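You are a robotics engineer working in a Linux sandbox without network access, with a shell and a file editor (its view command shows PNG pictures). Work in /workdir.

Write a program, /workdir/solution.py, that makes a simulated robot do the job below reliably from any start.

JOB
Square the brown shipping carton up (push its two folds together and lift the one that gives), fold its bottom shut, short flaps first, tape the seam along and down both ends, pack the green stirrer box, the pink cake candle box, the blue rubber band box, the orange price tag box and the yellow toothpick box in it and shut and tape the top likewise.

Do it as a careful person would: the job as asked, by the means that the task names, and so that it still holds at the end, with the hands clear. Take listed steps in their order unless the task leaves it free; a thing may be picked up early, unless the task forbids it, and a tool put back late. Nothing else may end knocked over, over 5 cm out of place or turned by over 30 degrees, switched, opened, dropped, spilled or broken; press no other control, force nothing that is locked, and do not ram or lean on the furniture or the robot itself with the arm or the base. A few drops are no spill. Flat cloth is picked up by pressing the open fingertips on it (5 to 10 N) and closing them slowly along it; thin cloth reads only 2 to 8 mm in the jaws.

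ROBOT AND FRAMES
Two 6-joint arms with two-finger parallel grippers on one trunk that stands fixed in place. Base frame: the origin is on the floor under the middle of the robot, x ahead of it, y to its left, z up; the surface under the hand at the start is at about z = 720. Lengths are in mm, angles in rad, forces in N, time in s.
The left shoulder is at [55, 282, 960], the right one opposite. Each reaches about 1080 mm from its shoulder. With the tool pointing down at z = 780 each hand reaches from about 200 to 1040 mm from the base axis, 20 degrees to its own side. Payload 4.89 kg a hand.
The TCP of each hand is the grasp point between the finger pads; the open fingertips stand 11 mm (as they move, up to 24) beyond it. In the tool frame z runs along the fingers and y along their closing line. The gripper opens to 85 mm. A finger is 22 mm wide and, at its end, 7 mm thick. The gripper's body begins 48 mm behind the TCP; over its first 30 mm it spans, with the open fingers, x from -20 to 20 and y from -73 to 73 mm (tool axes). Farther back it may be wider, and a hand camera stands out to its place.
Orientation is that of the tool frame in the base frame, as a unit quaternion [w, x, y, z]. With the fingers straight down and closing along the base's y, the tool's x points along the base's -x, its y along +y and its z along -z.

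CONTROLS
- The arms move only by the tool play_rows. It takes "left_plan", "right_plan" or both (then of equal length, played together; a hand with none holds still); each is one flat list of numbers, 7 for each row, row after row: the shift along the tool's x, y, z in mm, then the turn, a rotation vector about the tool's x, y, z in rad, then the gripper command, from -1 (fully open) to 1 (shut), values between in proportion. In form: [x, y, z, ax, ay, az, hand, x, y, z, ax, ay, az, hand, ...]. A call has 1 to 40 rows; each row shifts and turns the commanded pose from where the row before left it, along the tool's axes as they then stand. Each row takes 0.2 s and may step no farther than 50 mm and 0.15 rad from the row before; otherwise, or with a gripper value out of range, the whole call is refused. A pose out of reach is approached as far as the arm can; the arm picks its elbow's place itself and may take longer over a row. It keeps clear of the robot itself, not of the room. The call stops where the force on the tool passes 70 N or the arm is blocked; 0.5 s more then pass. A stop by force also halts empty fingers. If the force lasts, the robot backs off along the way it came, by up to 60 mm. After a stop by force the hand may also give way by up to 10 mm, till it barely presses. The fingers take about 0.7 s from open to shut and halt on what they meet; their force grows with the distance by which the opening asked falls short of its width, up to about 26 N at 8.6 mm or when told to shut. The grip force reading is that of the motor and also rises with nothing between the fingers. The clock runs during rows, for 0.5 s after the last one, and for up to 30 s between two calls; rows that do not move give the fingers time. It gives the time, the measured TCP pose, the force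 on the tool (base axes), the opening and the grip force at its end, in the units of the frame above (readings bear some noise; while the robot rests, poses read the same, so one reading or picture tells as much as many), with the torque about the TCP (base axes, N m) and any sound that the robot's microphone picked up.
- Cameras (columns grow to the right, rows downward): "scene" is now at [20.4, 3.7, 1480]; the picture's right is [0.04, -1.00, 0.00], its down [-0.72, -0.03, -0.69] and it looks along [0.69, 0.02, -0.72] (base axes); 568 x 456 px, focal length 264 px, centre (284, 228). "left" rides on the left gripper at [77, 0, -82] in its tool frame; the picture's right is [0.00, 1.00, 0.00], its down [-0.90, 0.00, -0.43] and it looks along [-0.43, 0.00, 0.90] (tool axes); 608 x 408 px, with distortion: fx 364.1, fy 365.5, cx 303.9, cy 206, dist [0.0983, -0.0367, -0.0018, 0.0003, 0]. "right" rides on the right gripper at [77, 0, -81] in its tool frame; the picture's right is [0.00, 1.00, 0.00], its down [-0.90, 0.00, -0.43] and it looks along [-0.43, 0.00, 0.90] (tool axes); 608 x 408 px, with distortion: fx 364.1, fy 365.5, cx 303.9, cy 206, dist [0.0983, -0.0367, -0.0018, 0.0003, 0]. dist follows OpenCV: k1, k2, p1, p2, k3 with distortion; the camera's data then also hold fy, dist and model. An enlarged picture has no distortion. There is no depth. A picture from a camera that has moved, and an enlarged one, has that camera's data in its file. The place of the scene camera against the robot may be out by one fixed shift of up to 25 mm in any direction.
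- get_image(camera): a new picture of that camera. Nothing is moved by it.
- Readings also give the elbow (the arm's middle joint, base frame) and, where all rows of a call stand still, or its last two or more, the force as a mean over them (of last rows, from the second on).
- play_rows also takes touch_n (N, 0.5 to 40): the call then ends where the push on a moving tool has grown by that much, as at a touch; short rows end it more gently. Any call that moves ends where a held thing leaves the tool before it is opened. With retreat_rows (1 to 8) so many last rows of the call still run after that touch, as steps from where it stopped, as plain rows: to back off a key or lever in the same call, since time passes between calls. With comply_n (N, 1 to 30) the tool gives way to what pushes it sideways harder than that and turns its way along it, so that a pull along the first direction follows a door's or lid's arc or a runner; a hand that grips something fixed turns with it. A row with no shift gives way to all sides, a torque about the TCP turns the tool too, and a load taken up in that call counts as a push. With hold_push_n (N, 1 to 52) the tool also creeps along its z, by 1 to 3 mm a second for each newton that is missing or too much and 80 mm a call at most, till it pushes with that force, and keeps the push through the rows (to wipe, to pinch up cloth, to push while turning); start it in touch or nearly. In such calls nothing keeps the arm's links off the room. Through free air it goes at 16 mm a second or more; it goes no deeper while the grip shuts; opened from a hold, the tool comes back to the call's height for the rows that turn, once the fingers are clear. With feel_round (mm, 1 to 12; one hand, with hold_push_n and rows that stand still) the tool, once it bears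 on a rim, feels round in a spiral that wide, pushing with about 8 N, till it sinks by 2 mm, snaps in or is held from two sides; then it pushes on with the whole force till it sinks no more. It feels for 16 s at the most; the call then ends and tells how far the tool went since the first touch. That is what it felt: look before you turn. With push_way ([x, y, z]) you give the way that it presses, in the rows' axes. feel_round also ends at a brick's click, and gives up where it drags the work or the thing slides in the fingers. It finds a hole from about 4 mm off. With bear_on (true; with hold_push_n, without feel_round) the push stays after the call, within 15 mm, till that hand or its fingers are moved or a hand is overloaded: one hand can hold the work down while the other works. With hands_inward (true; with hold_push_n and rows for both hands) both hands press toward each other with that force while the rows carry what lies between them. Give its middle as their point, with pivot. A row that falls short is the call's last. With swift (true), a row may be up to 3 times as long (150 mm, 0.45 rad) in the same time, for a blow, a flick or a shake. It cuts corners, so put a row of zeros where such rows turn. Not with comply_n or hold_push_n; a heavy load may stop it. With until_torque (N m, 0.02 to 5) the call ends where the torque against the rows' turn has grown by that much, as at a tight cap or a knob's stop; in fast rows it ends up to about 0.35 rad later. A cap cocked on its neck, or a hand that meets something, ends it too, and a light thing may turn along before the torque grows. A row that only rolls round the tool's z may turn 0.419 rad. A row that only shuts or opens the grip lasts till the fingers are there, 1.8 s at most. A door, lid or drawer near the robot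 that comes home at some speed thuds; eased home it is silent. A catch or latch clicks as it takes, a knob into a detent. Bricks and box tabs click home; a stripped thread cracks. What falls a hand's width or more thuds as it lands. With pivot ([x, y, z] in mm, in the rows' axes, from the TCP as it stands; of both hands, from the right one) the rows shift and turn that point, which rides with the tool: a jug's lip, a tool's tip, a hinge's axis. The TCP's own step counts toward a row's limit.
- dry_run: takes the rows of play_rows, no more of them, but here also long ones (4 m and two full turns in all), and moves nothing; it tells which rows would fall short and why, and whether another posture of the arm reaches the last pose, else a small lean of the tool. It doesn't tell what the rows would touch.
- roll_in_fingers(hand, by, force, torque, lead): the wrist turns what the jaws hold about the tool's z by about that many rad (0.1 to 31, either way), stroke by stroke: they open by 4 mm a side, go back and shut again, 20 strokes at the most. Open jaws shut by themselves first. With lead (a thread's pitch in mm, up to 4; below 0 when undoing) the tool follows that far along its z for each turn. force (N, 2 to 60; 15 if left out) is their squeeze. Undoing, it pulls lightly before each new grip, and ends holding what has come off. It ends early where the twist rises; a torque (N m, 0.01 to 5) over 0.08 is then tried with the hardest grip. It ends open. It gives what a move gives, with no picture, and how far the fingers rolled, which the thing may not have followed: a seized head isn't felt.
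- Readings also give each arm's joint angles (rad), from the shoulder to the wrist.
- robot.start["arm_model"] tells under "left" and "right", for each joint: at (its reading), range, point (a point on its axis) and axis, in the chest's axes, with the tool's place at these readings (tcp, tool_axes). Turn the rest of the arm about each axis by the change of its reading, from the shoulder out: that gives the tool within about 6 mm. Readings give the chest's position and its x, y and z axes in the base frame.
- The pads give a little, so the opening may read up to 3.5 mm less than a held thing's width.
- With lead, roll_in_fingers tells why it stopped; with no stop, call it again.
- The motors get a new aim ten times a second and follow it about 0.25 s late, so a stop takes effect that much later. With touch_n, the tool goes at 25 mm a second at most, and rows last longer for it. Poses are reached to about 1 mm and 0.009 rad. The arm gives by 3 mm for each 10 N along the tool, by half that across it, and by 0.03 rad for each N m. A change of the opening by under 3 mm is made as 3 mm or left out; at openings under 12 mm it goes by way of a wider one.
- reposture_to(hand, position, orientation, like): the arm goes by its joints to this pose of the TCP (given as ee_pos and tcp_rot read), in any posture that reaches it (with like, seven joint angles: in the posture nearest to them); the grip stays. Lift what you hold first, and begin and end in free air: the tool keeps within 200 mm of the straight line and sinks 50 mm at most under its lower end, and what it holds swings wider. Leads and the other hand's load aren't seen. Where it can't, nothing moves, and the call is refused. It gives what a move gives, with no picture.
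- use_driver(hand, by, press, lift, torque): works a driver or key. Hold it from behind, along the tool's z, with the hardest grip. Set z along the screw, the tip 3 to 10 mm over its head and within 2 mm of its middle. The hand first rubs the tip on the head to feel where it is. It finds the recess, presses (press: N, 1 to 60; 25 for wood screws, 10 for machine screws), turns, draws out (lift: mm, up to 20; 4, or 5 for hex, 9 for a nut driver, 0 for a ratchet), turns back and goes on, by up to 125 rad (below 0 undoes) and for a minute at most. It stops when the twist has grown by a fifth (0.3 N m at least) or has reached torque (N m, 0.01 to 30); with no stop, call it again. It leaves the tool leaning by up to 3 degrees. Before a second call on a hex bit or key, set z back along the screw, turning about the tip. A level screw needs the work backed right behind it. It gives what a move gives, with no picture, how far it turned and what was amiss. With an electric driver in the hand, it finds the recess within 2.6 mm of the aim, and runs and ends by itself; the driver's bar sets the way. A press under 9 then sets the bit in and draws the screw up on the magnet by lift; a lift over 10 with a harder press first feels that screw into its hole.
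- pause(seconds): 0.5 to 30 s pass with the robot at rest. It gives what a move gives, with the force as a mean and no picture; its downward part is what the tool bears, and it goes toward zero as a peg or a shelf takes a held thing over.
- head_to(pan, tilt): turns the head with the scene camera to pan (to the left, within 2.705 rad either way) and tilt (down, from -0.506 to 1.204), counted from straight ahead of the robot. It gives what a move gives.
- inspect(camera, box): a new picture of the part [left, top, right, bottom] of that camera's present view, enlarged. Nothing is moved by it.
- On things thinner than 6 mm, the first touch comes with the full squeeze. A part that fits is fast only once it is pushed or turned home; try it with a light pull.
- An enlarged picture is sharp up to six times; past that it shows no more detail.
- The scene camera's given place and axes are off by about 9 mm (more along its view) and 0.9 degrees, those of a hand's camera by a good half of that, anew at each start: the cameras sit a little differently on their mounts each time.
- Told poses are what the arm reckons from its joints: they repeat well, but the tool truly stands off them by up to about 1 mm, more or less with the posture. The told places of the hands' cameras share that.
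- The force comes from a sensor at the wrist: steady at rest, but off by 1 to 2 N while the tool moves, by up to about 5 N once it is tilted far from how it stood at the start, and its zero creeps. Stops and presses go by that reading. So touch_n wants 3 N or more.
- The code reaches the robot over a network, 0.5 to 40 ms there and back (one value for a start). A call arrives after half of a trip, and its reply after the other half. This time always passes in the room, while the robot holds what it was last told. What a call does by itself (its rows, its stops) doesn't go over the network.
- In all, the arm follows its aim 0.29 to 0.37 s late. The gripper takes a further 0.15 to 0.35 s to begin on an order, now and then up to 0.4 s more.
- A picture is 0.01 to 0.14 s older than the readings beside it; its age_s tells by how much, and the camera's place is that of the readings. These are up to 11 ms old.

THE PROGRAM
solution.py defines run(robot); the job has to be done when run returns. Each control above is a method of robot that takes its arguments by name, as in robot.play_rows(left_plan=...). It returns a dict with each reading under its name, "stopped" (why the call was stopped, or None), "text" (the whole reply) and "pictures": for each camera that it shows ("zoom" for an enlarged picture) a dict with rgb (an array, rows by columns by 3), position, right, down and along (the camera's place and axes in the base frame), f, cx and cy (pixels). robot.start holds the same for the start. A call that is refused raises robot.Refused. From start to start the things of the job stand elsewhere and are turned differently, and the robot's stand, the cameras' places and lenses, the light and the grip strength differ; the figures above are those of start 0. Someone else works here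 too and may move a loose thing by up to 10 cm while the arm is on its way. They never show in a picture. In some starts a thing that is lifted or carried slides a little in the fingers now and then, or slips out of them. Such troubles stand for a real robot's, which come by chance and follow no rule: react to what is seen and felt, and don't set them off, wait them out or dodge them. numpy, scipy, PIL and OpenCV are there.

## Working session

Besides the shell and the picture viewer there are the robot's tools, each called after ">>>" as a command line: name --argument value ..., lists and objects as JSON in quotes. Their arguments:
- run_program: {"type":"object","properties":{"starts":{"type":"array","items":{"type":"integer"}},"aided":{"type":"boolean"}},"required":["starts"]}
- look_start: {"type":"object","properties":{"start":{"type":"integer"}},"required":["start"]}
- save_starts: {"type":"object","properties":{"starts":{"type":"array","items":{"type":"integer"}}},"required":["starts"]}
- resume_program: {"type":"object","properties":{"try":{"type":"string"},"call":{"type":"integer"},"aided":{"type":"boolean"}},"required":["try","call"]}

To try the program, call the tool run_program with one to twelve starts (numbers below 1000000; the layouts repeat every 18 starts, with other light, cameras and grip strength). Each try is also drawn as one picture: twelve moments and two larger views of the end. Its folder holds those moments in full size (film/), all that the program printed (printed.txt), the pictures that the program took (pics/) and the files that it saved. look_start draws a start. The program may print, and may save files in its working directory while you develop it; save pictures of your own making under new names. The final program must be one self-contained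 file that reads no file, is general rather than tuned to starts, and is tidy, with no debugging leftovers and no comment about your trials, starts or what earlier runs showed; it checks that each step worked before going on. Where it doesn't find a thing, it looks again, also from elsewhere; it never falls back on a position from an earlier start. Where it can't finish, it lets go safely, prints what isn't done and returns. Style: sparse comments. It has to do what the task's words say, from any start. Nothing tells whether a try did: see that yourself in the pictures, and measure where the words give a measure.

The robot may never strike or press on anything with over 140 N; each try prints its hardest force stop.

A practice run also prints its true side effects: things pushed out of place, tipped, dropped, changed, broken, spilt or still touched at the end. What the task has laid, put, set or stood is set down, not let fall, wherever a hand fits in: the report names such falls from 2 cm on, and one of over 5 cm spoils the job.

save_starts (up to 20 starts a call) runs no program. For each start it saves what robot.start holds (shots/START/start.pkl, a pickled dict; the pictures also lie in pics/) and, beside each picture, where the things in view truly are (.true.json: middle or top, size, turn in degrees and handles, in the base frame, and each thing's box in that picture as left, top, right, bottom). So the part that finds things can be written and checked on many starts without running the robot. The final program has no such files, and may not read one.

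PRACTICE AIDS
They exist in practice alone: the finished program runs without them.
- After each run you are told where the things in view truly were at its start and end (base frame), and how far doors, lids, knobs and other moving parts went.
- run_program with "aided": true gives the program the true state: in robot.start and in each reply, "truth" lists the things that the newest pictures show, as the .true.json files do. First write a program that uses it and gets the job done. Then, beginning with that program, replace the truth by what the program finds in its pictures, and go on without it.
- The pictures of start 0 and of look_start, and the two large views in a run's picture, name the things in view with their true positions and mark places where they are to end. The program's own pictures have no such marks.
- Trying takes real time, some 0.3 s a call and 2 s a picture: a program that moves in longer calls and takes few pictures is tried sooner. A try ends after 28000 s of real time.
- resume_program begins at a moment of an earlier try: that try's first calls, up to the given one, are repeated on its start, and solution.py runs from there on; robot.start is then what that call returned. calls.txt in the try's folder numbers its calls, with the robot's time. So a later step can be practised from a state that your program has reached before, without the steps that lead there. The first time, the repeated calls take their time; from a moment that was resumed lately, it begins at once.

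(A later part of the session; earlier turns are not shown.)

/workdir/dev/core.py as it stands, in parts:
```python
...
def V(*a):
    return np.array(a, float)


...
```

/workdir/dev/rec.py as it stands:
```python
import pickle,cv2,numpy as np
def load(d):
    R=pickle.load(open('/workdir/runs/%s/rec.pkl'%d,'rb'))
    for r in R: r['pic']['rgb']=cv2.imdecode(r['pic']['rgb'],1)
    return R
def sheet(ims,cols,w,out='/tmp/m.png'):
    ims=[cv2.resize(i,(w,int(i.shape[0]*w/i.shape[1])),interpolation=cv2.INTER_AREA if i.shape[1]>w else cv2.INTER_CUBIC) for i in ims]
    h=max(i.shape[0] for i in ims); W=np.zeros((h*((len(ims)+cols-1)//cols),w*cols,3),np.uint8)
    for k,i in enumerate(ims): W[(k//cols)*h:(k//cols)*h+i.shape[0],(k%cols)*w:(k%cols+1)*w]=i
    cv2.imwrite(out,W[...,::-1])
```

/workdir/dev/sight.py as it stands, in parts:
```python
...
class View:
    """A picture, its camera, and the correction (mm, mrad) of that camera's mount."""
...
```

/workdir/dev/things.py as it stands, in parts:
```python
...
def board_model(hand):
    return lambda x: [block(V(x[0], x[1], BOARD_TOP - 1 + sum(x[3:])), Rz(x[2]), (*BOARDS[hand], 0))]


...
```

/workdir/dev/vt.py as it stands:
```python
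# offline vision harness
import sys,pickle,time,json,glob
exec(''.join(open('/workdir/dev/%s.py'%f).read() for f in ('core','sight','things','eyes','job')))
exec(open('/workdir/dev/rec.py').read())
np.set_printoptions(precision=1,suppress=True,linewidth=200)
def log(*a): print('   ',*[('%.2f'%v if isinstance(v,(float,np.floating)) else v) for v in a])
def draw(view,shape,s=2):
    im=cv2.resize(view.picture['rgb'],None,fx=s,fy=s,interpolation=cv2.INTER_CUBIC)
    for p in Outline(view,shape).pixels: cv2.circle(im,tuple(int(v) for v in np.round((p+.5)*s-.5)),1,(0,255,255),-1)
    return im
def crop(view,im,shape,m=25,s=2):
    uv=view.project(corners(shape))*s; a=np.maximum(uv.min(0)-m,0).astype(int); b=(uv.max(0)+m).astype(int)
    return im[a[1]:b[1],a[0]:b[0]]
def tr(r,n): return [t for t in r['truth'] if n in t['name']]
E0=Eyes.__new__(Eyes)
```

>>> run_program --starts '[0,1,3,4,9,12]' --aided true

```text
start 0: the program ran to its end; ended at 75 s after 80 calls; force stops 0; side effects: none; picture: runs/028_start0/film.png
truly, at the start (base frame, mm): brown shipping carton middle [739.0, 10.0, 722.0], turned -96.0 degrees; green stirrer box middle [625.0, 222.0, 747.0], turned -92.0 degrees; brown shipping carton inside top [695.0, 14.0, 793.0], turned -96.0 degrees; pink cake candle box middle [710.0, 222.0, 745.0], turned -86.0 degrees; blue rubber band box middle [755.0, -306.0, 749.0], turned -96.0 degrees; orange price tag box middle [792.0, 222.0, 746.0], turned -93.0 degrees; yellow toothpick box middle [665.0, -302.0, 747.0], turned -90.0 degrees; long goods board middle [750.0, 222.0, 730.0], turned -90.0 degrees; short goods board middle [713.0, -304.0, 726.0], turned -93.0 degrees; brown shipping carton right bottom flap middle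 [640.0, -156.0, 724.0], turned to -0.0 degrees (shut 90.0, open 0.0); brown shipping carton back wall middle [726.0, -129.0, 731.0], turned to 178.0 degrees (shut 90.0, open 0.0); brown shipping carton back bottom flap middle [640.0, -121.0, 731.0], turned to 0.0 degrees (shut 90.0, open 0.0); rubber ball middle [875.0, 222.0, 754.0], turned -90.0 degrees; brown shipping carton back top flap middle [812.0, -138.0, 731.0], turned to 0.0 degrees (shut 90.0, open 0.0); brown shipping carton left bottom flap middle [661.0, 53.0, 728.0], turned to 0.0 degrees (shut 90.0, open 0.0); brown shipping carton left wall middle [743.0, 45.0, 728.0], turned to 2.0 degrees (shut 90.0, open 0.0)
truly, at the end (base frame, mm): brown shipping carton middle [638.0, 6.0, 722.0], turned -89.0 degrees; green stirrer box middle [625.0, 222.0, 747.0], turned -92.0 degrees; brown shipping carton inside top [593.0, 5.0, 793.0], turned -89.0 degrees; pink cake candle box middle [710.0, 222.0, 745.0], turned -86.0 degrees; blue rubber band box middle [755.0, -306.0, 749.0], turned -96.0 degrees; orange price tag box middle [792.0, 222.0, 746.0], turned -93.0 degrees; yellow toothpick box middle [665.0, -302.0, 747.0], turned -90.0 degrees; brown shipping carton back wall middle [640.0, -134.0, 731.0], turned to 178.0 degrees (shut 90.0, open 0.0); brown shipping carton back bottom flap middle [554.0, -136.0, 731.0], turned to 0.0 degrees (shut 90.0, open 0.0); brown shipping carton left wall middle [637.0, 41.0, 728.0], turned to 2.0 degrees (shut 90.0, open 0.0); brown shipping carton back top flap middle [727.0, -132.0, 731.0], turned to 0.0 degrees (shut 90.0, open 0.0); brown shipping carton front bottom flap middle [551.0, 4.0, 722.0], turned to 0.1 degrees (shut 90.0, open 0.0); brown shipping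 carton front top flap middle [724.0, 7.0, 722.0], turned to 0.1 degrees (shut 90.0, open 0.0); brown shipping carton left bottom flap middle [555.0, 39.0, 728.0], turned to 0.0 degrees (shut 90.0, open 0.0); brown shipping carton left top flap middle [719.0, 42.0, 728.0], turned to 0.0 degrees (shut 90.0, open 0.0); long goods board middle [750.0, 222.0, 730.0], turned -90.0 degrees
truly, parts that move: brown shipping carton right bottom flap turns from 90 (shut) to 0 (open) degrees: -0 at the start, -0 to -0 on the way, 0 at the end; brown shipping carton back wall turns from 90 (shut) to 0 (open) degrees: 178 at the start, 178 to 178 on the way, 178 at the end; brown shipping carton back bottom flap turns from 90 (shut) to 0 (open) degrees: 0 at the start, 0 to 0 on the way, 0 at the end; brown shipping carton back top flap turns from 90 (shut) to 0 (open) degrees: 0 at the start, 0 to 0 on the way, 0 at the end; brown shipping carton left bottom flap turns from 90 (shut) to 0 (open) degrees: 0 at the start, 0 to 0 on the way, 0 at the end; brown shipping carton left wall turns from 90 (shut) to 0 (open) degrees: 2 at the start, 2 to 2 on the way, 2 at the end; brown shipping carton front bottom flap turns from 90 (shut) to 0 (open) degrees: 0 at the start, 0 to 0.1 on the way, 0.1 at the end; brown shipping carton right wall turns from 90 (shut) to 0 (open) degrees: 2 at the start, 2 to 2 on the way, 2 at the end
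Stopped, because the flat carton could not be slid into place. Not done: square the carton up, stand it bottom up, shut the bottom, tape the bottom, turn it over, pack the goods, shut the top, tape the top.

start 1: the program ran to its end; ended at 735 s after 464 calls; force stops 0; side effects: none; picture: runs/028_start1/film.png
truly, at the start (base frame, mm): brown shipping carton middle [808.0, -48.0, 722.0], turned -91.0 degrees; green stirrer box middle [722.0, 189.0, 747.0], turned -95.0 degrees; brown shipping carton inside top [764.0, -47.0, 793.0], turned -91.0 degrees; pink cake candle box middle [807.0, 184.0, 745.0], turned -89.0 degrees; blue rubber band box middle [836.0, -373.0, 749.0], turned -100.0 degrees; orange price tag box middle [950.0, 115.0, 746.0], turned 2.0 degrees; yellow toothpick box middle [747.0, -362.0, 747.0], turned -94.0 degrees; short goods board middle [795.0, -368.0, 726.0], turned -97.0 degrees; red tape gun middle [843.0, -517.0, 749.0], turned 3.0 degrees; brown shipping carton right bottom flap middle [723.0, -222.0, 724.0], turned to -0.0 degrees (shut 90.0, open 0.0); brown shipping carton back bottom flap middle [719.0, -186.0, 731.0], turned to 0.0 degrees (shut 90.0, open 0.0); brown shipping carton right wall middle [805.0, -223.0, 724.0], turned to 2.0 degrees (shut 90.0, open 0.0); brown shipping carton left bottom flap middle [727.0, -11.0, 728.0], turned to 0.0 degrees (shut 90.0, open 0.0); brown shipping carton back wall middle [806.0, -188.0, 731.0], turned to 178.0 degrees (shut 90.0, open 0.0); brown shipping carton front bottom flap middle [722.0, -47.0, 722.0], turned to 0.0 degrees (shut 90.0, open 0.0); brown shipping carton right top flap middle [887.0, -225.0, 724.0], turned to -0.0 degrees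 (shut 90.0, open 0.0)
truly, at the end (base frame, mm): brown shipping carton middle [756.0, -33.0, 772.0], turned -2.0 degrees; brown shipping carton front top flap middle [754.0, -68.0, 823.0], turned to 90.3 degrees (shut 90.0, open 0.0); short goods board middle [795.0, -366.0, 726.0], turned -98.0 degrees; brown shipping carton left top flap middle [685.0, -100.0, 819.0], turned to 90.0 degrees (shut 90.0, open 0.0); long goods board middle [846.0, 181.0, 730.0], turned -93.0 degrees; brown shipping carton right top flap middle [827.0, -109.0, 819.0], turned to 90.0 degrees (shut 90.0, open 0.0); red tape gun middle [844.0, -528.0, 749.0], turned -9.0 degrees; brown shipping carton back top flap middle [758.0, -141.0, 823.0], turned to 90.2 degrees (shut 90.0, open 0.0); brown shipping carton front bottom flap middle [754.0, -68.0, 722.0], turned to 90.0 degrees (shut 90.0, open 0.0); brown shipping carton left wall middle [649.0, -100.0, 772.0], turned to 87.3 degrees (shut 90.0, open 0.0); brown shipping carton back wall middle [756.0, -176.0, 772.0], turned to 92.7 degrees (shut 90.0, open 0.0); brown shipping carton right wall middle [863.0, -109.0, 772.0], turned to 87.3 degrees (shut 90.0, open 0.0); rubber ball middle [971.0, 174.0, 754.0], turned -93.0 degrees; brown shipping carton left bottom flap middle [685.0, -100.0, 725.0], turned to 89.7 degrees (shut 90.0, open 0.0); brown shipping carton back bottom flap middle [758.0, -141.0, 722.0], turned to 90.0 degrees (shut 90.0, open 0.0); shipping carton leaflet middle [1162.0, -248.0, 853.0], turned -86.0 degrees
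truly, parts that move: brown shipping carton right bottom flap turns from 90 (shut) to 0 (open) degrees: -0 at the start, -0 to 91.2 on the way, 89.7 at the end; brown shipping carton back bottom flap turns from 90 (shut) to 0 (open) degrees: 0 at the start, -0.7 to 90.4 on the way, 90 at the end; brown shipping carton right wall turns from 90 (shut) to 0 (open) degrees: 2 at the start, 2 to 115.7 on the way, 87.3 at the end; brown shipping carton left bottom flap turns from 90 (shut) to 0 (open) degrees: 0 at the start, 0 to 92 on the way, 89.7 at the end; brown shipping carton back wall turns from 90 (shut) to 0 (open) degrees: 178 at the start, 46 to 178 on the way, 92.7 at the end; brown shipping carton front bottom flap turns from 90 (shut) to 0 (open) degrees: 0 at the start, -1.5 to 90.3 on the way, 90 at the end; brown shipping carton right top flap turns from 90 (shut) to 0 (open) degrees: -0 at the start, -0.8 to 91.5 on the way, 90 at the end; brown shipping carton left wall turns from 90 (shut) to 0 (open) degrees: 2 at the start, 2 to 134 on the way, 87.3 at the end
The carton is packed, shut and taped.

start 3: the program ran to its end; ended at 670 s after 444 calls; force stops 0; side effects: none; picture: runs/028_start3/film.png
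truly, at the start (base frame, mm): brown shipping carton middle [736.0, 7.0, 722.0], turned -92.0 degrees; green stirrer box middle [618.0, 225.0, 747.0], turned -96.0 degrees; brown shipping carton inside top [691.0, 8.0, 793.0], turned -92.0 degrees; pink cake candle box middle [702.0, 219.0, 745.0], turned -90.0 degrees; blue rubber band box middle [711.0, -306.0, 749.0], turned -87.0 degrees; orange price tag box middle [809.0, 297.0, 744.0], turned -56.0 degrees; yellow toothpick box middle [622.0, -316.0, 747.0], turned -81.0 degrees; short goods board middle [670.0, -311.0, 726.0], turned -84.0 degrees; long goods board middle [742.0, 217.0, 730.0], turned -94.0 degrees; brown shipping carton right bottom flap middle [648.0, -166.0, 724.0], turned to -0.0 degrees (shut 90.0, open 0.0); rubber ball middle [867.0, 208.0, 754.0], turned -94.0 degrees; brown shipping carton back bottom flap middle [645.0, -131.0, 731.0], turned to 0.0 degrees (shut 90.0, open 0.0); brown shipping carton right wall middle [730.0, -169.0, 724.0], turned to 2.0 degrees (shut 90.0, open 0.0); brown shipping carton back wall middle [731.0, -133.0, 731.0], turned to 178.0 degrees (shut 90.0, open 0.0); red tape gun middle [753.0, -475.0, 749.0], turned 10.0 degrees; brown shipping carton right top flap middle [813.0, -171.0, 724.0], turned to -0.0 degrees (shut 90.0, open 0.0)
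truly, at the end (base frame, mm): brown shipping carton middle [686.0, 18.0, 772.0], turned -2.0 degrees; brown shipping carton front top flap middle [684.0, -18.0, 823.0], turned to 90.3 degrees (shut 90.0, open 0.0); long goods board middle [742.0, 217.0, 730.0], turned -94.0 degrees; short goods board middle [670.0, -311.0, 726.0], turned -84.0 degrees; brown shipping carton left top flap middle [615.0, -50.0, 819.0], turned to 90.0 degrees (shut 90.0, open 0.0); red tape gun middle [764.0, -490.0, 749.0], turned -7.0 degrees; brown shipping carton right top flap middle [757.0, -59.0, 819.0], turned to 90.0 degrees (shut 90.0, open 0.0); brown shipping carton back top flap middle [688.0, -90.0, 823.0], turned to 90.2 degrees (shut 90.0, open 0.0); brown shipping carton front bottom flap middle [684.0, -18.0, 722.0], turned to 90.0 degrees (shut 90.0, open 0.0); brown shipping carton left wall middle [579.0, -50.0, 772.0], turned to 87.3 degrees (shut 90.0, open 0.0); brown shipping carton back wall middle [686.0, -126.0, 772.0], turned to 92.7 degrees (shut 90.0, open 0.0); brown shipping carton right wall middle [793.0, -59.0, 772.0], turned to 87.3 degrees (shut 90.0, open 0.0); brown shipping carton back bottom flap middle [688.0, -90.0, 722.0], turned to 90.0 degrees (shut 90.0, open 0.0); shipping carton leaflet middle [1074.0, -201.0, 853.0], turned -95.0 degrees
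truly, parts that move: brown shipping carton right bottom flap turns from 90 (shut) to 0 (open) degrees: -0 at the start, -0 to 90.2 on the way, 89.7 at the end; brown shipping carton back bottom flap turns from 90 (shut) to 0 (open) degrees: 0 at the start, 0 to 90.4 on the way, 90 at the end; brown shipping carton right wall turns from 90 (shut) to 0 (open) degrees: 2 at the start, 2 to 132.9 on the way, 87.3 at the end; brown shipping carton back wall turns from 90 (shut) to 0 (open) degrees: 178 at the start, 47.1 to 178 on the way, 92.7 at the end; brown shipping carton right top flap turns from 90 (shut) to 0 (open) degrees: -0 at the start, -0 to 90.2 on the way, 90 at the end; brown shipping carton left bottom flap turns from 90 (shut) to 0 (open) degrees: 0 at the start, 0 to 91.7 on the way, 89.7 at the end; brown shipping carton left wall turns from 90 (shut) to 0 (open) degrees: 2 at the start, 2 to 132.9 on the way, 87.3 at the end; brown shipping carton front bottom flap turns from 90 (shut) to 0 (open) degrees: 0 at the start, 0 to 90.3 on the way, 90 at the end
The carton is packed, shut and taped.

start 4: the program ran to its end; ended at 441 s after 280 calls; force stops 0; side effects: none; picture: runs/028_start4/film.png
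truly, at the start (base frame, mm): brown shipping carton middle [849.0, -99.0, 722.0], turned -93.0 degrees; green stirrer box middle [709.0, 123.0, 747.0], turned -94.0 degrees; brown shipping carton inside top [805.0, -96.0, 793.0], turned -93.0 degrees; pink cake candle box middle [794.0, 120.0, 745.0], turned -88.0 degrees; blue rubber band box middle [828.0, -400.0, 749.0], turned -95.0 degrees; orange price tag box middle [875.0, 71.0, 746.0], turned -115.0 degrees; yellow toothpick box middle [739.0, -396.0, 747.0], turned -89.0 degrees; short goods board middle [787.0, -398.0, 726.0], turned -92.0 degrees; brown shipping carton right bottom flap middle [756.0, -269.0, 724.0], turned to -0.0 degrees (shut 90.0, open 0.0); brown shipping carton back bottom flap middle [754.0, -234.0, 731.0], turned to 0.0 degrees (shut 90.0, open 0.0); red tape gun middle [849.0, -576.0, 749.0], turned 4.0 degrees; brown shipping carton back wall middle [841.0, -239.0, 731.0], turned to 178.0 degrees (shut 90.0, open 0.0); brown shipping carton left bottom flap middle [769.0, -59.0, 728.0], turned to 0.0 degrees (shut 90.0, open 0.0); long goods board middle [834.0, 118.0, 730.0], turned -92.0 degrees; brown shipping carton front bottom flap middle [763.0, -94.0, 722.0], turned to 0.0 degrees (shut 90.0, open 0.0)
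truly, at the end (base frame, mm): brown shipping carton middle [765.0, -44.0, 772.0], turned -2.0 degrees; green stirrer box middle [816.0, -123.0, 742.0], turned -93.0 degrees; pink cake candle box middle [796.0, 120.0, 745.0], turned -89.0 degrees; blue rubber band box middle [828.0, -400.0, 749.0], turned -95.0 degrees; orange price tag box middle [875.0, 71.0, 746.0], turned -115.0 degrees; yellow toothpick box middle [739.0, -396.0, 747.0], turned -89.0 degrees; brown shipping carton front top flap middle [765.0, -18.0, 847.0], turned to -47.3 degrees (shut 90.0, open 0.0); long goods board middle [834.0, 118.0, 730.0], turned -92.0 degrees; rubber ball middle [959.0, 114.0, 754.0], turned -92.0 degrees; brown shipping carton right top flap middle [873.0, -119.0, 855.0], turned to -1.5 degrees (shut 90.0, open 0.0); brown shipping carton front bottom flap middle [763.0, -80.0, 722.0], turned to 90.2 degrees (shut 90.0, open 0.0); brown shipping carton back top flap middle [765.0, -214.0, 847.0], turned to -47.2 degrees (shut 90.0, open 0.0); brown shipping carton right wall middle [872.0, -120.0, 772.0], turned to 87.3 degrees (shut 90.0, open 0.0); brown shipping carton left top flap middle [659.0, -112.0, 855.0], turned to 1.1 degrees (shut 90.0, open 0.0); brown shipping carton right bottom flap middle [836.0, -120.0, 726.0], turned to 89.8 degrees (shut 90.0, open 0.0); brown shipping carton left wall middle [658.0, -112.0, 772.0], turned to 87.3 degrees (shut 90.0, open 0.0)
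truly, parts that move: brown shipping carton right bottom flap turns from 90 (shut) to 0 (open) degrees: -0 at the start, -0 to 90.1 on the way, 89.8 at the end; brown shipping carton back bottom flap turns from 90 (shut) to 0 (open) degrees: 0 at the start, -6.7 to 90.3 on the way, 90.1 at the end; brown shipping carton back wall turns from 90 (shut) to 0 (open) degrees: 178 at the start, 46.3 to 178 on the way, 92.7 at the end; brown shipping carton left bottom flap turns from 90 (shut) to 0 (open) degrees: 0 at the start, 0 to 90.1 on the way, 89.8 at the end; brown shipping carton front bottom flap turns from 90 (shut) to 0 (open) degrees: 0 at the start, -4.5 to 90.3 on the way, 90.2 at the end; brown shipping carton left wall turns from 90 (shut) to 0 (open) degrees: 2 at the start, 2 to 133.7 on the way, 87.3 at the end; brown shipping carton right wall turns from 90 (shut) to 0 (open) degrees: 2 at the start, 2 to 133.7 on the way, 87.3 at the end; brown shipping carton right top flap turns from 90 (shut) to 0 (open) degrees: -0 at the start, -1.5 to 1.3 on the way, -1.5 at the end
While letting go: the left hand fell short of its aim
Stopped, because the left hand fell short of its aim. Not done: pack the goods, shut the top, tape the top.

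start 9: the program ran to its end; ended at 642 s after 434 calls; force stops 0; side effects: none; picture: runs/028_start9/film.png
truly, at the start (base frame, mm): brown shipping carton middle [774.0, 13.0, 722.0], turned -83.0 degrees; green stirrer box middle [713.0, 224.0, 747.0], turned -96.0 degrees; brown shipping carton inside top [730.0, 7.0, 793.0], turned -83.0 degrees; pink cake candle box middle [810.0, 222.0, 745.0], turned -86.0 degrees; blue rubber band box middle [827.0, -320.0, 749.0], turned -97.0 degrees; orange price tag box middle [897.0, 172.0, 746.0], turned 52.0 degrees; yellow toothpick box middle [737.0, -314.0, 747.0], turned -91.0 degrees; brown shipping carton left bottom flap middle [688.0, 37.0, 728.0], turned to 0.0 degrees (shut 90.0, open 0.0); brown shipping carton front bottom flap middle [689.0, 2.0, 722.0], turned to 0.0 degrees (shut 90.0, open 0.0); brown shipping carton left wall middle [770.0, 48.0, 728.0], turned to 2.0 degrees (shut 90.0, open 0.0); brown shipping carton back bottom flap middle [706.0, -137.0, 731.0], turned to 0.0 degrees (shut 90.0, open 0.0); long goods board middle [850.0, 222.0, 730.0], turned -90.0 degrees; short goods board middle [785.0, -317.0, 726.0], turned -94.0 degrees; brown shipping carton left top flap middle [852.0, 58.0, 728.0], turned to 0.0 degrees (shut 90.0, open 0.0); brown shipping carton back wall middle [792.0, -126.0, 731.0], turned to 178.0 degrees (shut 90.0, open 0.0); brown shipping carton front top flap middle [860.0, 24.0, 722.0], turned to 0.0 degrees (shut 90.0, open 0.0)
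truly, at the end (base frame, mm): brown shipping carton middle [753.0, 15.0, 772.0], turned -3.0 degrees; brown shipping carton front top flap middle [751.0, -21.0, 823.0], turned to 90.3 degrees (shut 90.0, open 0.0); short goods board middle [785.0, -317.0, 726.0], turned -94.0 degrees; brown shipping carton left top flap middle [681.0, -52.0, 819.0], turned to 90.0 degrees (shut 90.0, open 0.0); long goods board middle [850.0, 222.0, 730.0], turned -90.0 degrees; brown shipping carton right top flap middle [823.0, -62.0, 819.0], turned to 90.0 degrees (shut 90.0, open 0.0); red tape gun middle [870.0, -508.0, 749.0], turned -7.0 degrees; brown shipping carton back top flap middle [754.0, -93.0, 823.0], turned to 90.2 degrees (shut 90.0, open 0.0); brown shipping carton front bottom flap middle [751.0, -21.0, 722.0], turned to 90.0 degrees (shut 90.0, open 0.0); brown shipping carton left wall middle [645.0, -52.0, 772.0], turned to 87.3 degrees (shut 90.0, open 0.0); brown shipping carton right wall middle [859.0, -63.0, 772.0], turned to 87.3 degrees (shut 90.0, open 0.0); brown shipping carton left bottom flap middle [681.0, -52.0, 725.0], turned to 89.7 degrees (shut 90.0, open 0.0); brown shipping carton back wall middle [752.0, -129.0, 772.0], turned to 92.7 degrees (shut 90.0, open 0.0); brown shipping carton back bottom flap middle [754.0, -93.0, 722.0], turned to 90.0 degrees (shut 90.0, open 0.0)
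truly, parts that move: brown shipping carton left bottom flap turns from 90 (shut) to 0 (open) degrees: 0 at the start, 0 to 91.9 on the way, 89.7 at the end; brown shipping carton front bottom flap turns from 90 (shut) to 0 (open) degrees: 0 at the start, -1.5 to 90.3 on the way, 90 at the end; brown shipping carton left wall turns from 90 (shut) to 0 (open) degrees: 2 at the start, 2 to 133.7 on the way, 87.3 at the end; brown shipping carton back bottom flap turns from 90 (shut) to 0 (open) degrees: 0 at the start, -1.7 to 90.4 on the way, 90 at the end; brown shipping carton left top flap turns from 90 (shut) to 0 (open) degrees: 0 at the start, 0 to 90.2 on the way, 90 at the end; brown shipping carton back wall turns from 90 (shut) to 0 (open) degrees: 178 at the start, 46.3 to 178 on the way, 92.7 at the end; brown shipping carton front top flap turns from 90 (shut) to 0 (open) degrees: 0 at the start, -95.4 to 90.3 on the way, 90.3 at the end; brown shipping carton right bottom flap turns from 90 (shut) to 0 (open) degrees: -0 at the start, -0 to 90.2 on the way, 89.7 at the end
The carton is packed, shut and taped.

start 12: the program ran to its end; ended at 453 s after 293 calls; force stops 0; side effects: none; picture: runs/028_start12/film.png
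truly, at the start (base frame, mm): brown shipping carton middle [795.0, 8.0, 722.0], turned -72.0 degrees; green stirrer box middle [708.0, 220.0, 747.0], turned 69.0 degrees; brown shipping carton inside top [752.0, -5.0, 793.0], turned -72.0 degrees; pink cake candle box middle [810.0, 222.0, 745.0], turned -86.0 degrees; blue rubber band box middle [845.0, -316.0, 749.0], turned -91.0 degrees; orange price tag box middle [898.0, 199.0, 746.0], turned 126.0 degrees; yellow toothpick box middle [755.0, -320.0, 747.0], turned -85.0 degrees; brown shipping carton back bottom flap middle [755.0, -151.0, 731.0], turned to 0.0 degrees (shut 90.0, open 0.0); short goods board middle [803.0, -318.0, 726.0], turned -88.0 degrees; brown shipping carton back wall middle [837.0, -125.0, 731.0], turned to 178.0 degrees (shut 90.0, open 0.0); brown shipping carton front bottom flap middle [713.0, -18.0, 722.0], turned to 0.0 degrees (shut 90.0, open 0.0); brown shipping carton left bottom flap middle [706.0, 17.0, 728.0], turned to 0.0 degrees (shut 90.0, open 0.0); brown shipping carton left wall middle [784.0, 42.0, 728.0], turned to 2.0 degrees (shut 90.0, open 0.0); brown shipping carton back top flap middle [919.0, -99.0, 731.0], turned to 0.0 degrees (shut 90.0, open 0.0)
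truly, at the end (base frame, mm): brown shipping carton middle [756.0, 30.0, 772.0], turned -1.0 degrees; green stirrer box middle [809.0, -41.0, 743.0], turned 89.0 degrees; pink cake candle box middle [810.0, 222.0, 745.0], turned -86.0 degrees; blue rubber band box middle [845.0, -316.0, 749.0], turned -91.0 degrees; orange price tag box middle [899.0, 199.0, 746.0], turned 126.0 degrees; yellow toothpick box middle [755.0, -320.0, 747.0], turned -85.0 degrees; brown shipping carton back top flap middle [761.0, -139.0, 850.0], turned to -48.0 degrees (shut 90.0, open 0.0); brown shipping carton front top flap middle [757.0, 58.0, 846.0], turned to -48.3 degrees (shut 90.0, open 0.0); brown shipping carton left top flap middle [652.0, -39.0, 856.0], turned to 0.2 degrees (shut 90.0, open 0.0); brown shipping carton back wall middle [761.0, -113.0, 775.0], turned to 92.7 degrees (shut 90.0, open 0.0); short goods board middle [803.0, -318.0, 726.0], turned -88.0 degrees; brown shipping carton right top flap middle [866.0, -41.0, 856.0], turned to -1.5 degrees (shut 90.0, open 0.0); long goods board middle [850.0, 222.0, 730.0], turned -90.0 degrees; rubber ball middle [975.0, 222.0, 754.0], turned -90.0 degrees; brown shipping carton left wall middle [652.0, -40.0, 774.0], turned to 87.3 degrees (shut 90.0, open 0.0); brown shipping carton back bottom flap middle [761.0, -79.0, 723.0], turned to 88.9 degrees (shut 90.0, open 0.0)
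truly, parts that move: brown shipping carton back bottom flap turns from 90 (shut) to 0 (open) degrees: 0 at the start, -0.5 to 90.4 on the way, 88.9 at the end; brown shipping carton back wall turns from 90 (shut) to 0 (open) degrees: 178 at the start, 46.4 to 178 on the way, 92.7 at the end; brown shipping carton front bottom flap turns from 90 (shut) to 0 (open) degrees: 0 at the start, -1.5 to 90.3 on the way, 89.1 at the end; brown shipping carton left bottom flap turns from 90 (shut) to 0 (open) degrees: 0 at the start, 0 to 91.1 on the way, 89.6 at the end; brown shipping carton left wall turns from 90 (shut) to 0 (open) degrees: 2 at the start, 2 to 133.6 on the way, 87.3 at the end; brown shipping carton back top flap turns from 90 (shut) to 0 (open) degrees: 0 at the start, -97 to 2.6 on the way, -48 at the end; brown shipping carton right bottom flap turns from 90 (shut) to 0 (open) degrees: -0 at the start, -0 to 91.4 on the way, 89.6 at the end; brown shipping carton left top flap turns from 90 (shut) to 0 (open) degrees: 0 at the start, 0 to 0.2 on the way, 0.2 at the end
Stopped, because the pink box could not be packed. Not done: pack the goods, shut the top, tape the top.
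```

```bash
cd /workdir; cut -c1-170 runs/028_start0/log.txt | head -50
```

```text
15 board left [739.4 228.5  -0.1   0.8] 0.99
15 board right [ 711.2 -300.2   -2.6   -2.1] 1.00
15 board left [750.4 229.8   0.5   2.1] 0.97
15 board right [ 710.3 -300.    -3.1   -6.8] 0.93
15 board left [754.9 226.9   0.5   1.8] 0.98
15 board right [ 708.1 -303.5   -3.    -5.6] 0.87
15 board left [753.6 216.5   0.5   1.4] 0.95
15 board right [ 713.3 -308.    -3.1   -6.7] 1.00
15 calibrated [ 749.7  222.1   -0.6  713.1 -303.7   -3.3   -1.5    2.1    8.4    7.1    7.2    8.5   -1.7   -4.5   -1.2    4.    -7.3   16.6    1.1    4.1   -3.7   -7.7  
15 survey 546.0 -50.8 (array([ 752.2, -477.6,  749. ]), np.float64(6.628456997728506))
15 flat [734.7 -59.6  -6.3] 0.73
25 flat [734.6 -59.6  -6.3] 0.68
31 flat [601.7 -59.6  -1.2] 0.50
33 flat [601.2 -58.5  -0.5] 0.44
37 flat [682.7 -64.9  -0.7] 0.67
39 flat [682.7 -65.   -0.7] 0.65
44 flat [601.3 -66.2  -0.6] 0.45
46 flat [601.2 -66.2  -0.6] 0.48
51 flat [681.  -61.3   1.4] 0.69
52 flat [680.9 -61.3   1.5] 0.67
58 flat [601.3 -63.9  -0.6] 0.44
59 flat [601.3 -64.   -0.7] 0.45
64 flat [681.1 -61.5   1.5] 0.69
66 flat [681.  -61.4   1.5] 0.69
71 flat [601.3 -64.3  -0.6] 0.41
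Traceback (most recent call last):
  File "solution.py", line 1316, in run
    step()
    ~~~~^^
  File "solution.py", line 795, in square_up
    flat = self.lay_out()
  File "solution.py", line 791, in lay_out
    raise Trouble('the flat carton could not be slid into place')
<run_path>.Trouble: the flat carton could not be slid into place
```

```bash
cd /workdir; for s in 4 12; do echo == $s; sed -n '/spread/,$p' runs/028_start$s/log.txt | cut -c1-170 | head -60; done
```

```text
== 4
269 spread [-1.1 -0.4  4.9] [-0.1  1.5  5.1] | w [ 750 -117  772] y-1; btf -96; ftf -96; bw 93; bbf 90; fbf 90
273 carton [ 770.  -120.3   -3.4    0.7  -47.2  -50.2] 0.63
273 green (118, 45, 30) [740.  123.9  85.7 747.1  -1.7  -0. ] 0.88
273 green (118, 45, 30) [750.1 124.9  85.2 735.   -0.9   0. ] 0.68
278 green near [740.7 124.1  84.8 746.2  -2.1  -0. ] 0.66
282 green gap 67.7 [740.7 124.1 746.2] 84.8
289 green (118, 45, 30) [711.3 125.4  84.9 749.1  -0.9   0. ] 0.85
289 green (118, 45, 30) [711.3 125.4  84.9 749.2  -0.9   0. ] 0.86
289 green (118, 45, 30) [707.3 123.5  85.2 732.5  -0.5  -0. ] 0.62
289 green (118, 45, 30) [746.8 124.6  86.  738.   -0.6   0. ] 0.49
289 green (118, 30, 45) [712.4 126.3  86.3 754.6   1.1  -0. ] 0.52
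289 green (118, 30, 45) [718.8 124.4  83.8 742.6  -0.9   0. ] 0.39
289 green (118, 30, 45) [718.8 124.5  83.8 742.6  -1.    0. ] 0.39
289 green (45, 30, 118) [735.3 132.4  85.3 791.1   0.5   0.1] 0.38
289 green (45, 30, 118) [688.3 110.7  60.4 791.   -1.7   0. ] -0.09
289 green (45, 30, 118) [715.9 128.8  79.8 779.6   0.2  -0. ] 0.22
289 green (45, 30, 118) [699.4 126.7  79.2 779.2   0.   -0. ] -0.07
308 green near [710.9 122.1  85.  750.   -2.1   0.8] 0.68
313 green gap 44.6 [710.9 122.1 750. ] 85.0
316 carton [ 769.9 -120.3   -3.3    0.8  -47.2  -50.3] 0.64
319 held [ 0.5 -2.9 -0.9] 0.67
319 held [15.6 -2.5 -0.2] 0.73
319 held [-12.2  -0.8   3.9] 0.49
319 held [-2.3 12.8 -1.5] 0.62
319 held [-0.6  0.4  7. ] 0.54
319 held [ -0.5   4.5 -14.6] 0.51
326 green down 5.2 [ 0.5  0.  16.8] -0.92 [-0.3 -0.2 -0.1]
332 green near [ 819.2 -123.6   85.5  737.9    1.9   -0.7] 0.55
332 green (118, 45, 30) [ 819.3 -123.6   85.5  737.9    1.9   -0.7] 0.48
337 green (118, 45, 30) [ 823.2 -161.7   69.4  746.9   -1.3    0. ] 0.05
337 green (118, 45, 30) [ 825.7 -153.9  161.3  747.6    2.3   -0. ] 0.08
337 green (118, 45, 30) [ 827.8 -162.1   68.9  735.     0.9    0. ] 0.08
337 green (118, 45, 30) [ 811.1 -185.2  190.   735.6    0.6   -0. ] 0.06
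337 green (118, 45, 30) [846.4 -50.2 105.8 728.9   2.    0. ] 0.07
337 green (118, 45, 30) [818.9 -73.2 181.  734.4  -2.9   0. ] 0.16
337 green (118, 30, 45) [ 814.4 -157.7   75.7  742.    -3.3    0. ] 0.13
337 green (118, 30, 45) [ 826.5 -153.7  154.5  742.8    0.     0. ] 0.06
337 green (45, 30, 118) [806.4 -71.8  87.1 791.2  -1.8  -0. ] -0.07
337 green (45, 30, 118) [823.9 -66.4 173.6 790.2  -0.2  -0. ] -0.10
337 green (45, 30, 118) [ 815.7 -158.1   75.5  792.9    0.3   -0. ] -0.11
337 green (45, 30, 118) [ 826.4 -168.1  168.5  787.9    1.    -0. ] -0.05
337 green (45, 30, 118) [786.  -70.1  85.3 791.   -2.    1. ] -0.10
337 green (45, 30, 118) [812.7 -71.8  89.2 774.6  -1.4  -1.8] 0.34
337 green (45, 30, 118) [823.9 -66.7 177.9 780.5  -2.1  -0. ] 0.09
337 green (45, 30, 118) [ 815.4 -158.    75.3  778.9    0.5    0. ] 0.17
337 green (45, 30, 118) [ 810.5 -164.6  167.   778.6    2.5    0. ] 0.20
337 green (45, 30, 118) [784.6 -69.8  86.8 778.5  -1.7   0. ] 0.03
365 green (118, 45, 30) [ 820.5 -125.6   85.   735.3    4.6   -4. ] 0.89
365 green (118, 30, 45) [ 814.4 -124.1   84.3  751.4    5.7    0. ] 0.36
365 green (45, 30, 118) [ 814.8 -119.6   85.7  785.9    2.9    0. ] 0.23
369 green packed [ 50.9  -2.4 -37.5] {1: 757.0, -1: 727.0} | w [ 766 -116  772] y-2; green  [816, -123, 742] y-93 t0; btf -47; ftf -47; bw 93; bbf 90
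369 pink (100, 50, 26) [825.  119.  -88.8 745.1   1.9   0. ] 1.00
369 pink (100, 50, 26) [837.3 120.6 -89.5 733.1   1.8   0. ] 0.86
374 pink near [826.4 119.1 -88.6 743.7   2.8   0.1] 0.68
378 pink gap 72.3 [826.4 119.1 743.7] -88.6
384 pink (100, 50, 26) [795.6 120.  -89.1 744.7   1.3  -0. ] 0.66
384 pink (100, 50, 26) [814.2 122.3 -33.7 745.    0.3  -0. ] 0.22
384 pink (100, 50, 26) [820.5 121.3 -83.5 745.    1.6  -0. ] 0.52
384 pink (100, 50, 26) [795.3 118.7 -89.2 736.1   0.7  -0. ] 0.47
384 pink (100, 50, 26) [794.7 125.8  34.2 733.3  -0.6  -0. ] 0.15
== 12
281 spread [-0.3  0.1  5. ] [-2.1  0.5  5.3] | w [752 -52 774] y-1; btf -97; ftf -97; bw 93; bbf 89; fbf 89; rbf 90
284 carton [758.5 -49.1  -1.1   2.7 -49.7 -49.7] 0.71
284 green (118, 45, 30) [716.6 222.   67.7 746.9  -0.3  -0. ] 0.92
284 green (118, 45, 30) [728.  225.8  68.7 735.   -1.7   0. ] 0.82
290 green near [717.1 222.2  68.6 746.1   0.2  -0. ] 0.73
296 green gap 44.0 [717.1 222.2 746.1] 68.6
298 carton [758.5 -49.   -1.1   2.7 -49.7 -49.6] 0.70
303 held [-3.1  6.5 -3.4] 0.50
303 held [13.4 -4.6  8.8] 0.56
303 held [-6.  -2.   8.7] 0.75
303 held [-3.4  6.7 -3.7] 0.52
303 held [ 0.2 -0.2 11.8] 0.47
303 held [-0.4  7.  -4.2] 0.42
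310 green down 9.3 [-6.   0.  17.8] 8.7 [ 0.2  0.2 -0.4]
315 carton [762.3 -42.4  -0.6   2.7 -49.8 -49.4] 0.69
318 held [-2.9  5.6 -3.2] 0.53
318 held [14.  -3.4  5.9] 0.51
318 held [-6.4 -0.5  2.2] 0.71
318 held [-2.9  5.7 -3.3] 0.55
318 held [-4.5 -0.8  4.8] 0.64
318 held [-0.7  5.8 -3.9] 0.47
326 green down -0.62 [-6.4  0.  19.3] 2.2 [0.  0.2 0.7]
331 green near [810.6 -42.5  88.6 740.7   1.3  -0.1] 0.82
334 green packed [ 48.3   0.4 -32. ] {1: 757.0, -1: 727.0} | w [758 -42 774] y-1; green  [809, -41, 743] y89 t1; ftf -48; btf -48; bw 93; fbf 89
334 pink (100, 50, 26) [817.7 222.7 -86.3 745.    0.1   0. ] 0.98
334 pink (100, 50, 26) [830.2 228.  -26.8 745.    0.2  -0. ] 0.45
334 pink (100, 50, 26) [830.2 226.3 -86.3 733.1   0.5   0. ] 0.86
334 pink (100, 50, 26) [842.2 231.6 -28.3 733.    0.1  -0. ] 0.32
339 pink near [816.7 222.2 -86.2 745.8   0.6  -0.1] 0.78
343 pink gap 72.4 [816.7 222.2 745.8] -86.2
350 pink (100, 50, 26) [811.7 221.7 -86.4 748.1  -1.5  -0. ] 0.80
350 pink (100, 50, 26) [832.4 222.9 -86.8 732.2  -0.1   0. ] 0.62
350 pink (100, 26, 50) [798.7 218.3 -91.9 758.1   0.4   0. ] 0.46
350 pink (100, 26, 50) [774.1 216.4 -86.5 757.6   0.9  -3.1] 0.40
350 pink (100, 26, 50) [805.7 229.8 -23.2 757.2   1.6   0. ] 0.28
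350 pink (100, 26, 50) [820.8 222.1 -87.3 742.4  -1.4  -0. ] 0.59
350 pink (50, 26, 100) [ 812.7  237.5 -101.3  781.6    2.4    0. ] 0.42
350 pink (50, 26, 100) [966.5 225.2 100.9 781.9   2.4   0. ] -0.05
350 pink (50, 26, 100) [933.4 227.1 149.6 782.    2.8  -0. ] 0.08
350 pink (50, 26, 100) [772.4 223.9 -79.1 782.    2.5  -0. ] -0.05
350 pink (50, 26, 100) [763.3 200.1  -2.2 782.4   3.9   0. ] 0.05
350 pink (50, 26, 100) [896.5 206.1 115.6 780.4  -0.6  -0.1] 0.12
350 pink (50, 26, 100) [817.6 239.4 -90.9 770.    1.1   0.1] 0.37
350 pink (50, 26, 100) [970.1 224.2 102.9 769.9   3.4   0. ] -0.12
350 pink (50, 26, 100) [941.1 223.9 148.  769.7   5.7  -0.1] 0.02
350 pink (50, 26, 100) [777.  226.  -81.6 770.7   2.8  -0.1] -0.08
350 pink (50, 26, 100) [781.2 188.4  33.8 769.9   0.1   0. ] 0.03
350 pink (50, 26, 100) [919.8 192.   70.2 769.9  -0.9  -0. ] -0.13
376 pink near [812.1 221.6 -86.7 750.    0.   -0.3] 0.85
381 pink gap 72.4 [812.1 221.6 750. ] -86.7
392 pink (100, 50, 26) [813.  222.2 -87.  748.9  -0.1   0. ] 0.67
392 pink (100, 50, 26) [833.6 201.9  -9.8 744.8  -0.1   0. ] 0.28
392 pink (100, 50, 26) [833.7 227.  -86.5 730.6   0.3   0. ] 0.51
392 pink (100, 50, 26) [833.1 198.1   4.7 733.1  -2.6   0. ] 0.17
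392 pink (100, 50, 26) [833.7 227.  -86.5 730.6   0.3   0. ] 0.50
392 pink (100, 50, 26) [837.5 229.3  -6.7 733.9  -0.7  -0. ] 0.22
392 pink (100, 26, 50) [800.2 219.3 -91.1 757.    1.1   0. ] 0.41
392 pink (100, 26, 50) [833.8 205.9  25.5 757.1   2.2   0. ] 0.23
392 pink (100, 26, 50) [801.9 219.8 -86.1 757.6   1.4   0. ] 0.40
392 pink (100, 26, 50) [808.7 218.2 -24.1 757.1  -0.    0. ] 0.15
```

```bash
cd /workdir; for s in 1 3 4 9 12; do echo == $s; grep -E "^[0-9]+ (board|calibrated|survey)" runs/028_start$s/log.txt | cut -c1-250 ; done
```

```text
== 1
16 board left [835.7 180.   -3.9  -8.1] 0.91
16 board right [ 789.  -371.1   -7.3   -7.1] 1.00
16 board left [839.7 178.9  -3.6   2.2] 0.79
16 board right [ 782.2 -364.2   -7.3    0. ] 0.92
16 board left [839.9 185.1  -3.4   3.7] 0.87
16 board right [ 783.4 -375.9   -7.4   -1.1] 0.88
16 board left [854.5 187.1  -3.4  -1.9] 0.61
16 board right [ 802.  -380.7   -7.4    1.1] 0.98
16 calibrated [ 846.9  181.1   -4.2  794.8 -369.    -7.9   -5.7   -1.7    2.9   10.4    3.9    8.2    2.2    4.6    5.    -0.4  -16.     6.9    7.9    3.2    5.7  -19.6   -3.     5.1] [ 91.4 100.   81.2  88.8  89.1  89.7  91.7  98.3]
16 survey 650.0 -104.1 (array([ 838. , -517.3,  749. ]), np.float64(1.050340195655366))
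== 3
15 board left [744.7 220.4  -3.5  -5.2] 0.96
15 board right [ 671.7 -308.     6.1   -2.7] 0.93
15 board left [745.4 222.7  -3.6   5.6] 0.92
15 board right [ 675.3 -304.8    6.1    3. ] 0.91
15 board left [748.4 218.3  -3.6   3.9] 0.90
15 board right [ 670.2 -301.7    6.3    3.5] 0.87
15 board left [742.6 210.6  -3.8   2.9] 0.92
15 board right [ 662.1 -307.9    6.2    3.2] 1.00
15 calibrated [ 741.7  217.4   -3.6  669.2 -308.9    6.1    3.9   -3.2   -1.2   -3.    -1.8    2.2   -4.    -3.3    0.6   11.     7.5    0.5   -6.8   -3.3    2.6   -3.1   -1.2    2.6] [94.4 94.  88.  91.4 89.6 86.2 90.1 99.1]
15 survey 546.0 -55.9 (array([ 750., -472.,  749.]), np.float64(8.375499392941947))
== 4
17 board left [792.1 134.5  -2.2   4.4] 0.83
17 board right [ 777.3 -385.6   -2.6   -5.6] 0.99
17 board left [836.4 118.7  -1.8   9. ] 0.92
17 board right [ 793.5 -397.8   -3.2   -4.6] 0.87
17 board left [835.  117.7  -1.8   6.9] 0.94
17 board right [ 792.3 -393.4   -3.2   -8.8] 0.91
17 board left [836.1 117.6  -1.8   2.2] 0.60
17 board right [ 782.9 -392.2   -3.    -8.1] 1.00
17 calibrated [ 834.9  118.5   -3.1  787.2 -397.6   -3.4    8.6  -24.    21.3    0.1    7.4   33.5    2.    -1.1    6.6    6.7   -2.9   23.     2.1    0.5   -8.2    5.   -16.4   -0.7] [ 62.3  57.4  92.7  87.1  92.2  90.5  91.7 100. ]
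17 survey 650.0 -118.0 (array([ 835.4, -570.2,  749. ]), np.float64(0.9209785192188065))
== 9
16 board left [835.2 204.1   0.  -13.2] 0.93
16 board right [ 777.6 -336.    -3.2   -5.3] 1.00
16 board left [851.4 226.4  -0.2 -11.8] 0.81
16 board right [ 786.  -319.5   -3.3    1.5] 0.92
16 board left [855.  223.7  -0.3 -12.6] 0.86
16 board right [ 788.5 -317.2   -3.4   -0.5] 0.92
16 board left [851.6 216.7  -0.3 -11.2] 0.85
16 board right [ 784.5 -312.    -3.4    1.3] 0.96
16 calibrated [ 850.7  220.7   -1.   783.8 -316.8   -4.4  -25.2   -7.9    4.8    7.6    5.9   22.2   -1.7    1.1  -12.9    0.3   -2.3   12.5    4.1   -5.3   -0.7   -3.1   -9.6   14.7] [ 92.  100.   79.7  90.5  86.4  89.7  87.5  94.8]
16 survey 646.0 -58.1 (array([ 850.3, -490.2,  749. ]), np.float64(15.173447361439258))
== 12
15 board left [844.7 241.8  -0.   17.6] 0.96
15 board right [ 811.3 -300.2    2.     5.5] 1.00
15 board left [861.5 223.9   0.3  -7.5] 0.92
15 board right [ 804.7 -315.7    2.6   -1.3] 0.96
15 board left [860.7 215.9   0.1 -10.3] 0.97
15 board right [ 804.  -315.1    2.6    0.1] 0.92
15 board left [843.4 214.3   0.3  -8.2] 0.91
15 board right [ 804.  -315.7    2.6   -1.3] 1.00
15 calibrated [ 850.3  222.3   -0.8  804.  -316.     1.9    6.7   -5.7   11.2  -14.3   11.4    1.6    2.5    1.6  -10.6   12.1    8.5   18.7    0.7    1.1   -1.1    1.7   -3.7   10.2] [ 96.3 100.   94.6  95.7  98.1  88.8  89.1 100. ]
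15 survey 650.0 -56.9 (array([ 877.6, -481.8,  749. ]), np.float64(11.759222360819223))
```

```bash
cd /workdir; cat > /tmp/t.py <<'E'
exec(open('/workdir/dev/vt.py').read())
ims=[]
for s,x in ((4,[792.1,134.5,-2.2,4.4]),(12,[844.7,241.8,0,17.6]),(9,[835.2,204.1,0,-13.2]),(1,[835.7,180,-3.9,-8.1])):
    R=load('028_start%d'%s); v=View(R[2]['pic'],np.zeros(6)); sh=board_model('left')(V(*x))
    ims.append(crop(v,draw(v,sh),sh,40)); print([(r['tag'],r['cam']) for r in R[:4]])
sheet(ims,2,560)
E
python3 /tmp/t.py
```

```text
[('__init__<init<run', 'scene'), ('table<survey<run', 'scene'), ('survey<run<run', 'scene'), ('survey<run<run', 'scene')]
[('__init__<init<run', 'scene'), ('table<survey<run', 'scene'), ('survey<run<run', 'scene'), ('survey<run<run', 'scene')]
[('__init__<init<run', 'scene'), ('table<survey<run', 'scene'), ('survey<run<run', 'scene'), ('survey<run<run', 'scene')]
[('__init__<init<run', 'scene'), ('table<survey<run', 'scene'), ('survey<run<run', 'scene'), ('survey<run<run', 'scene')]
```

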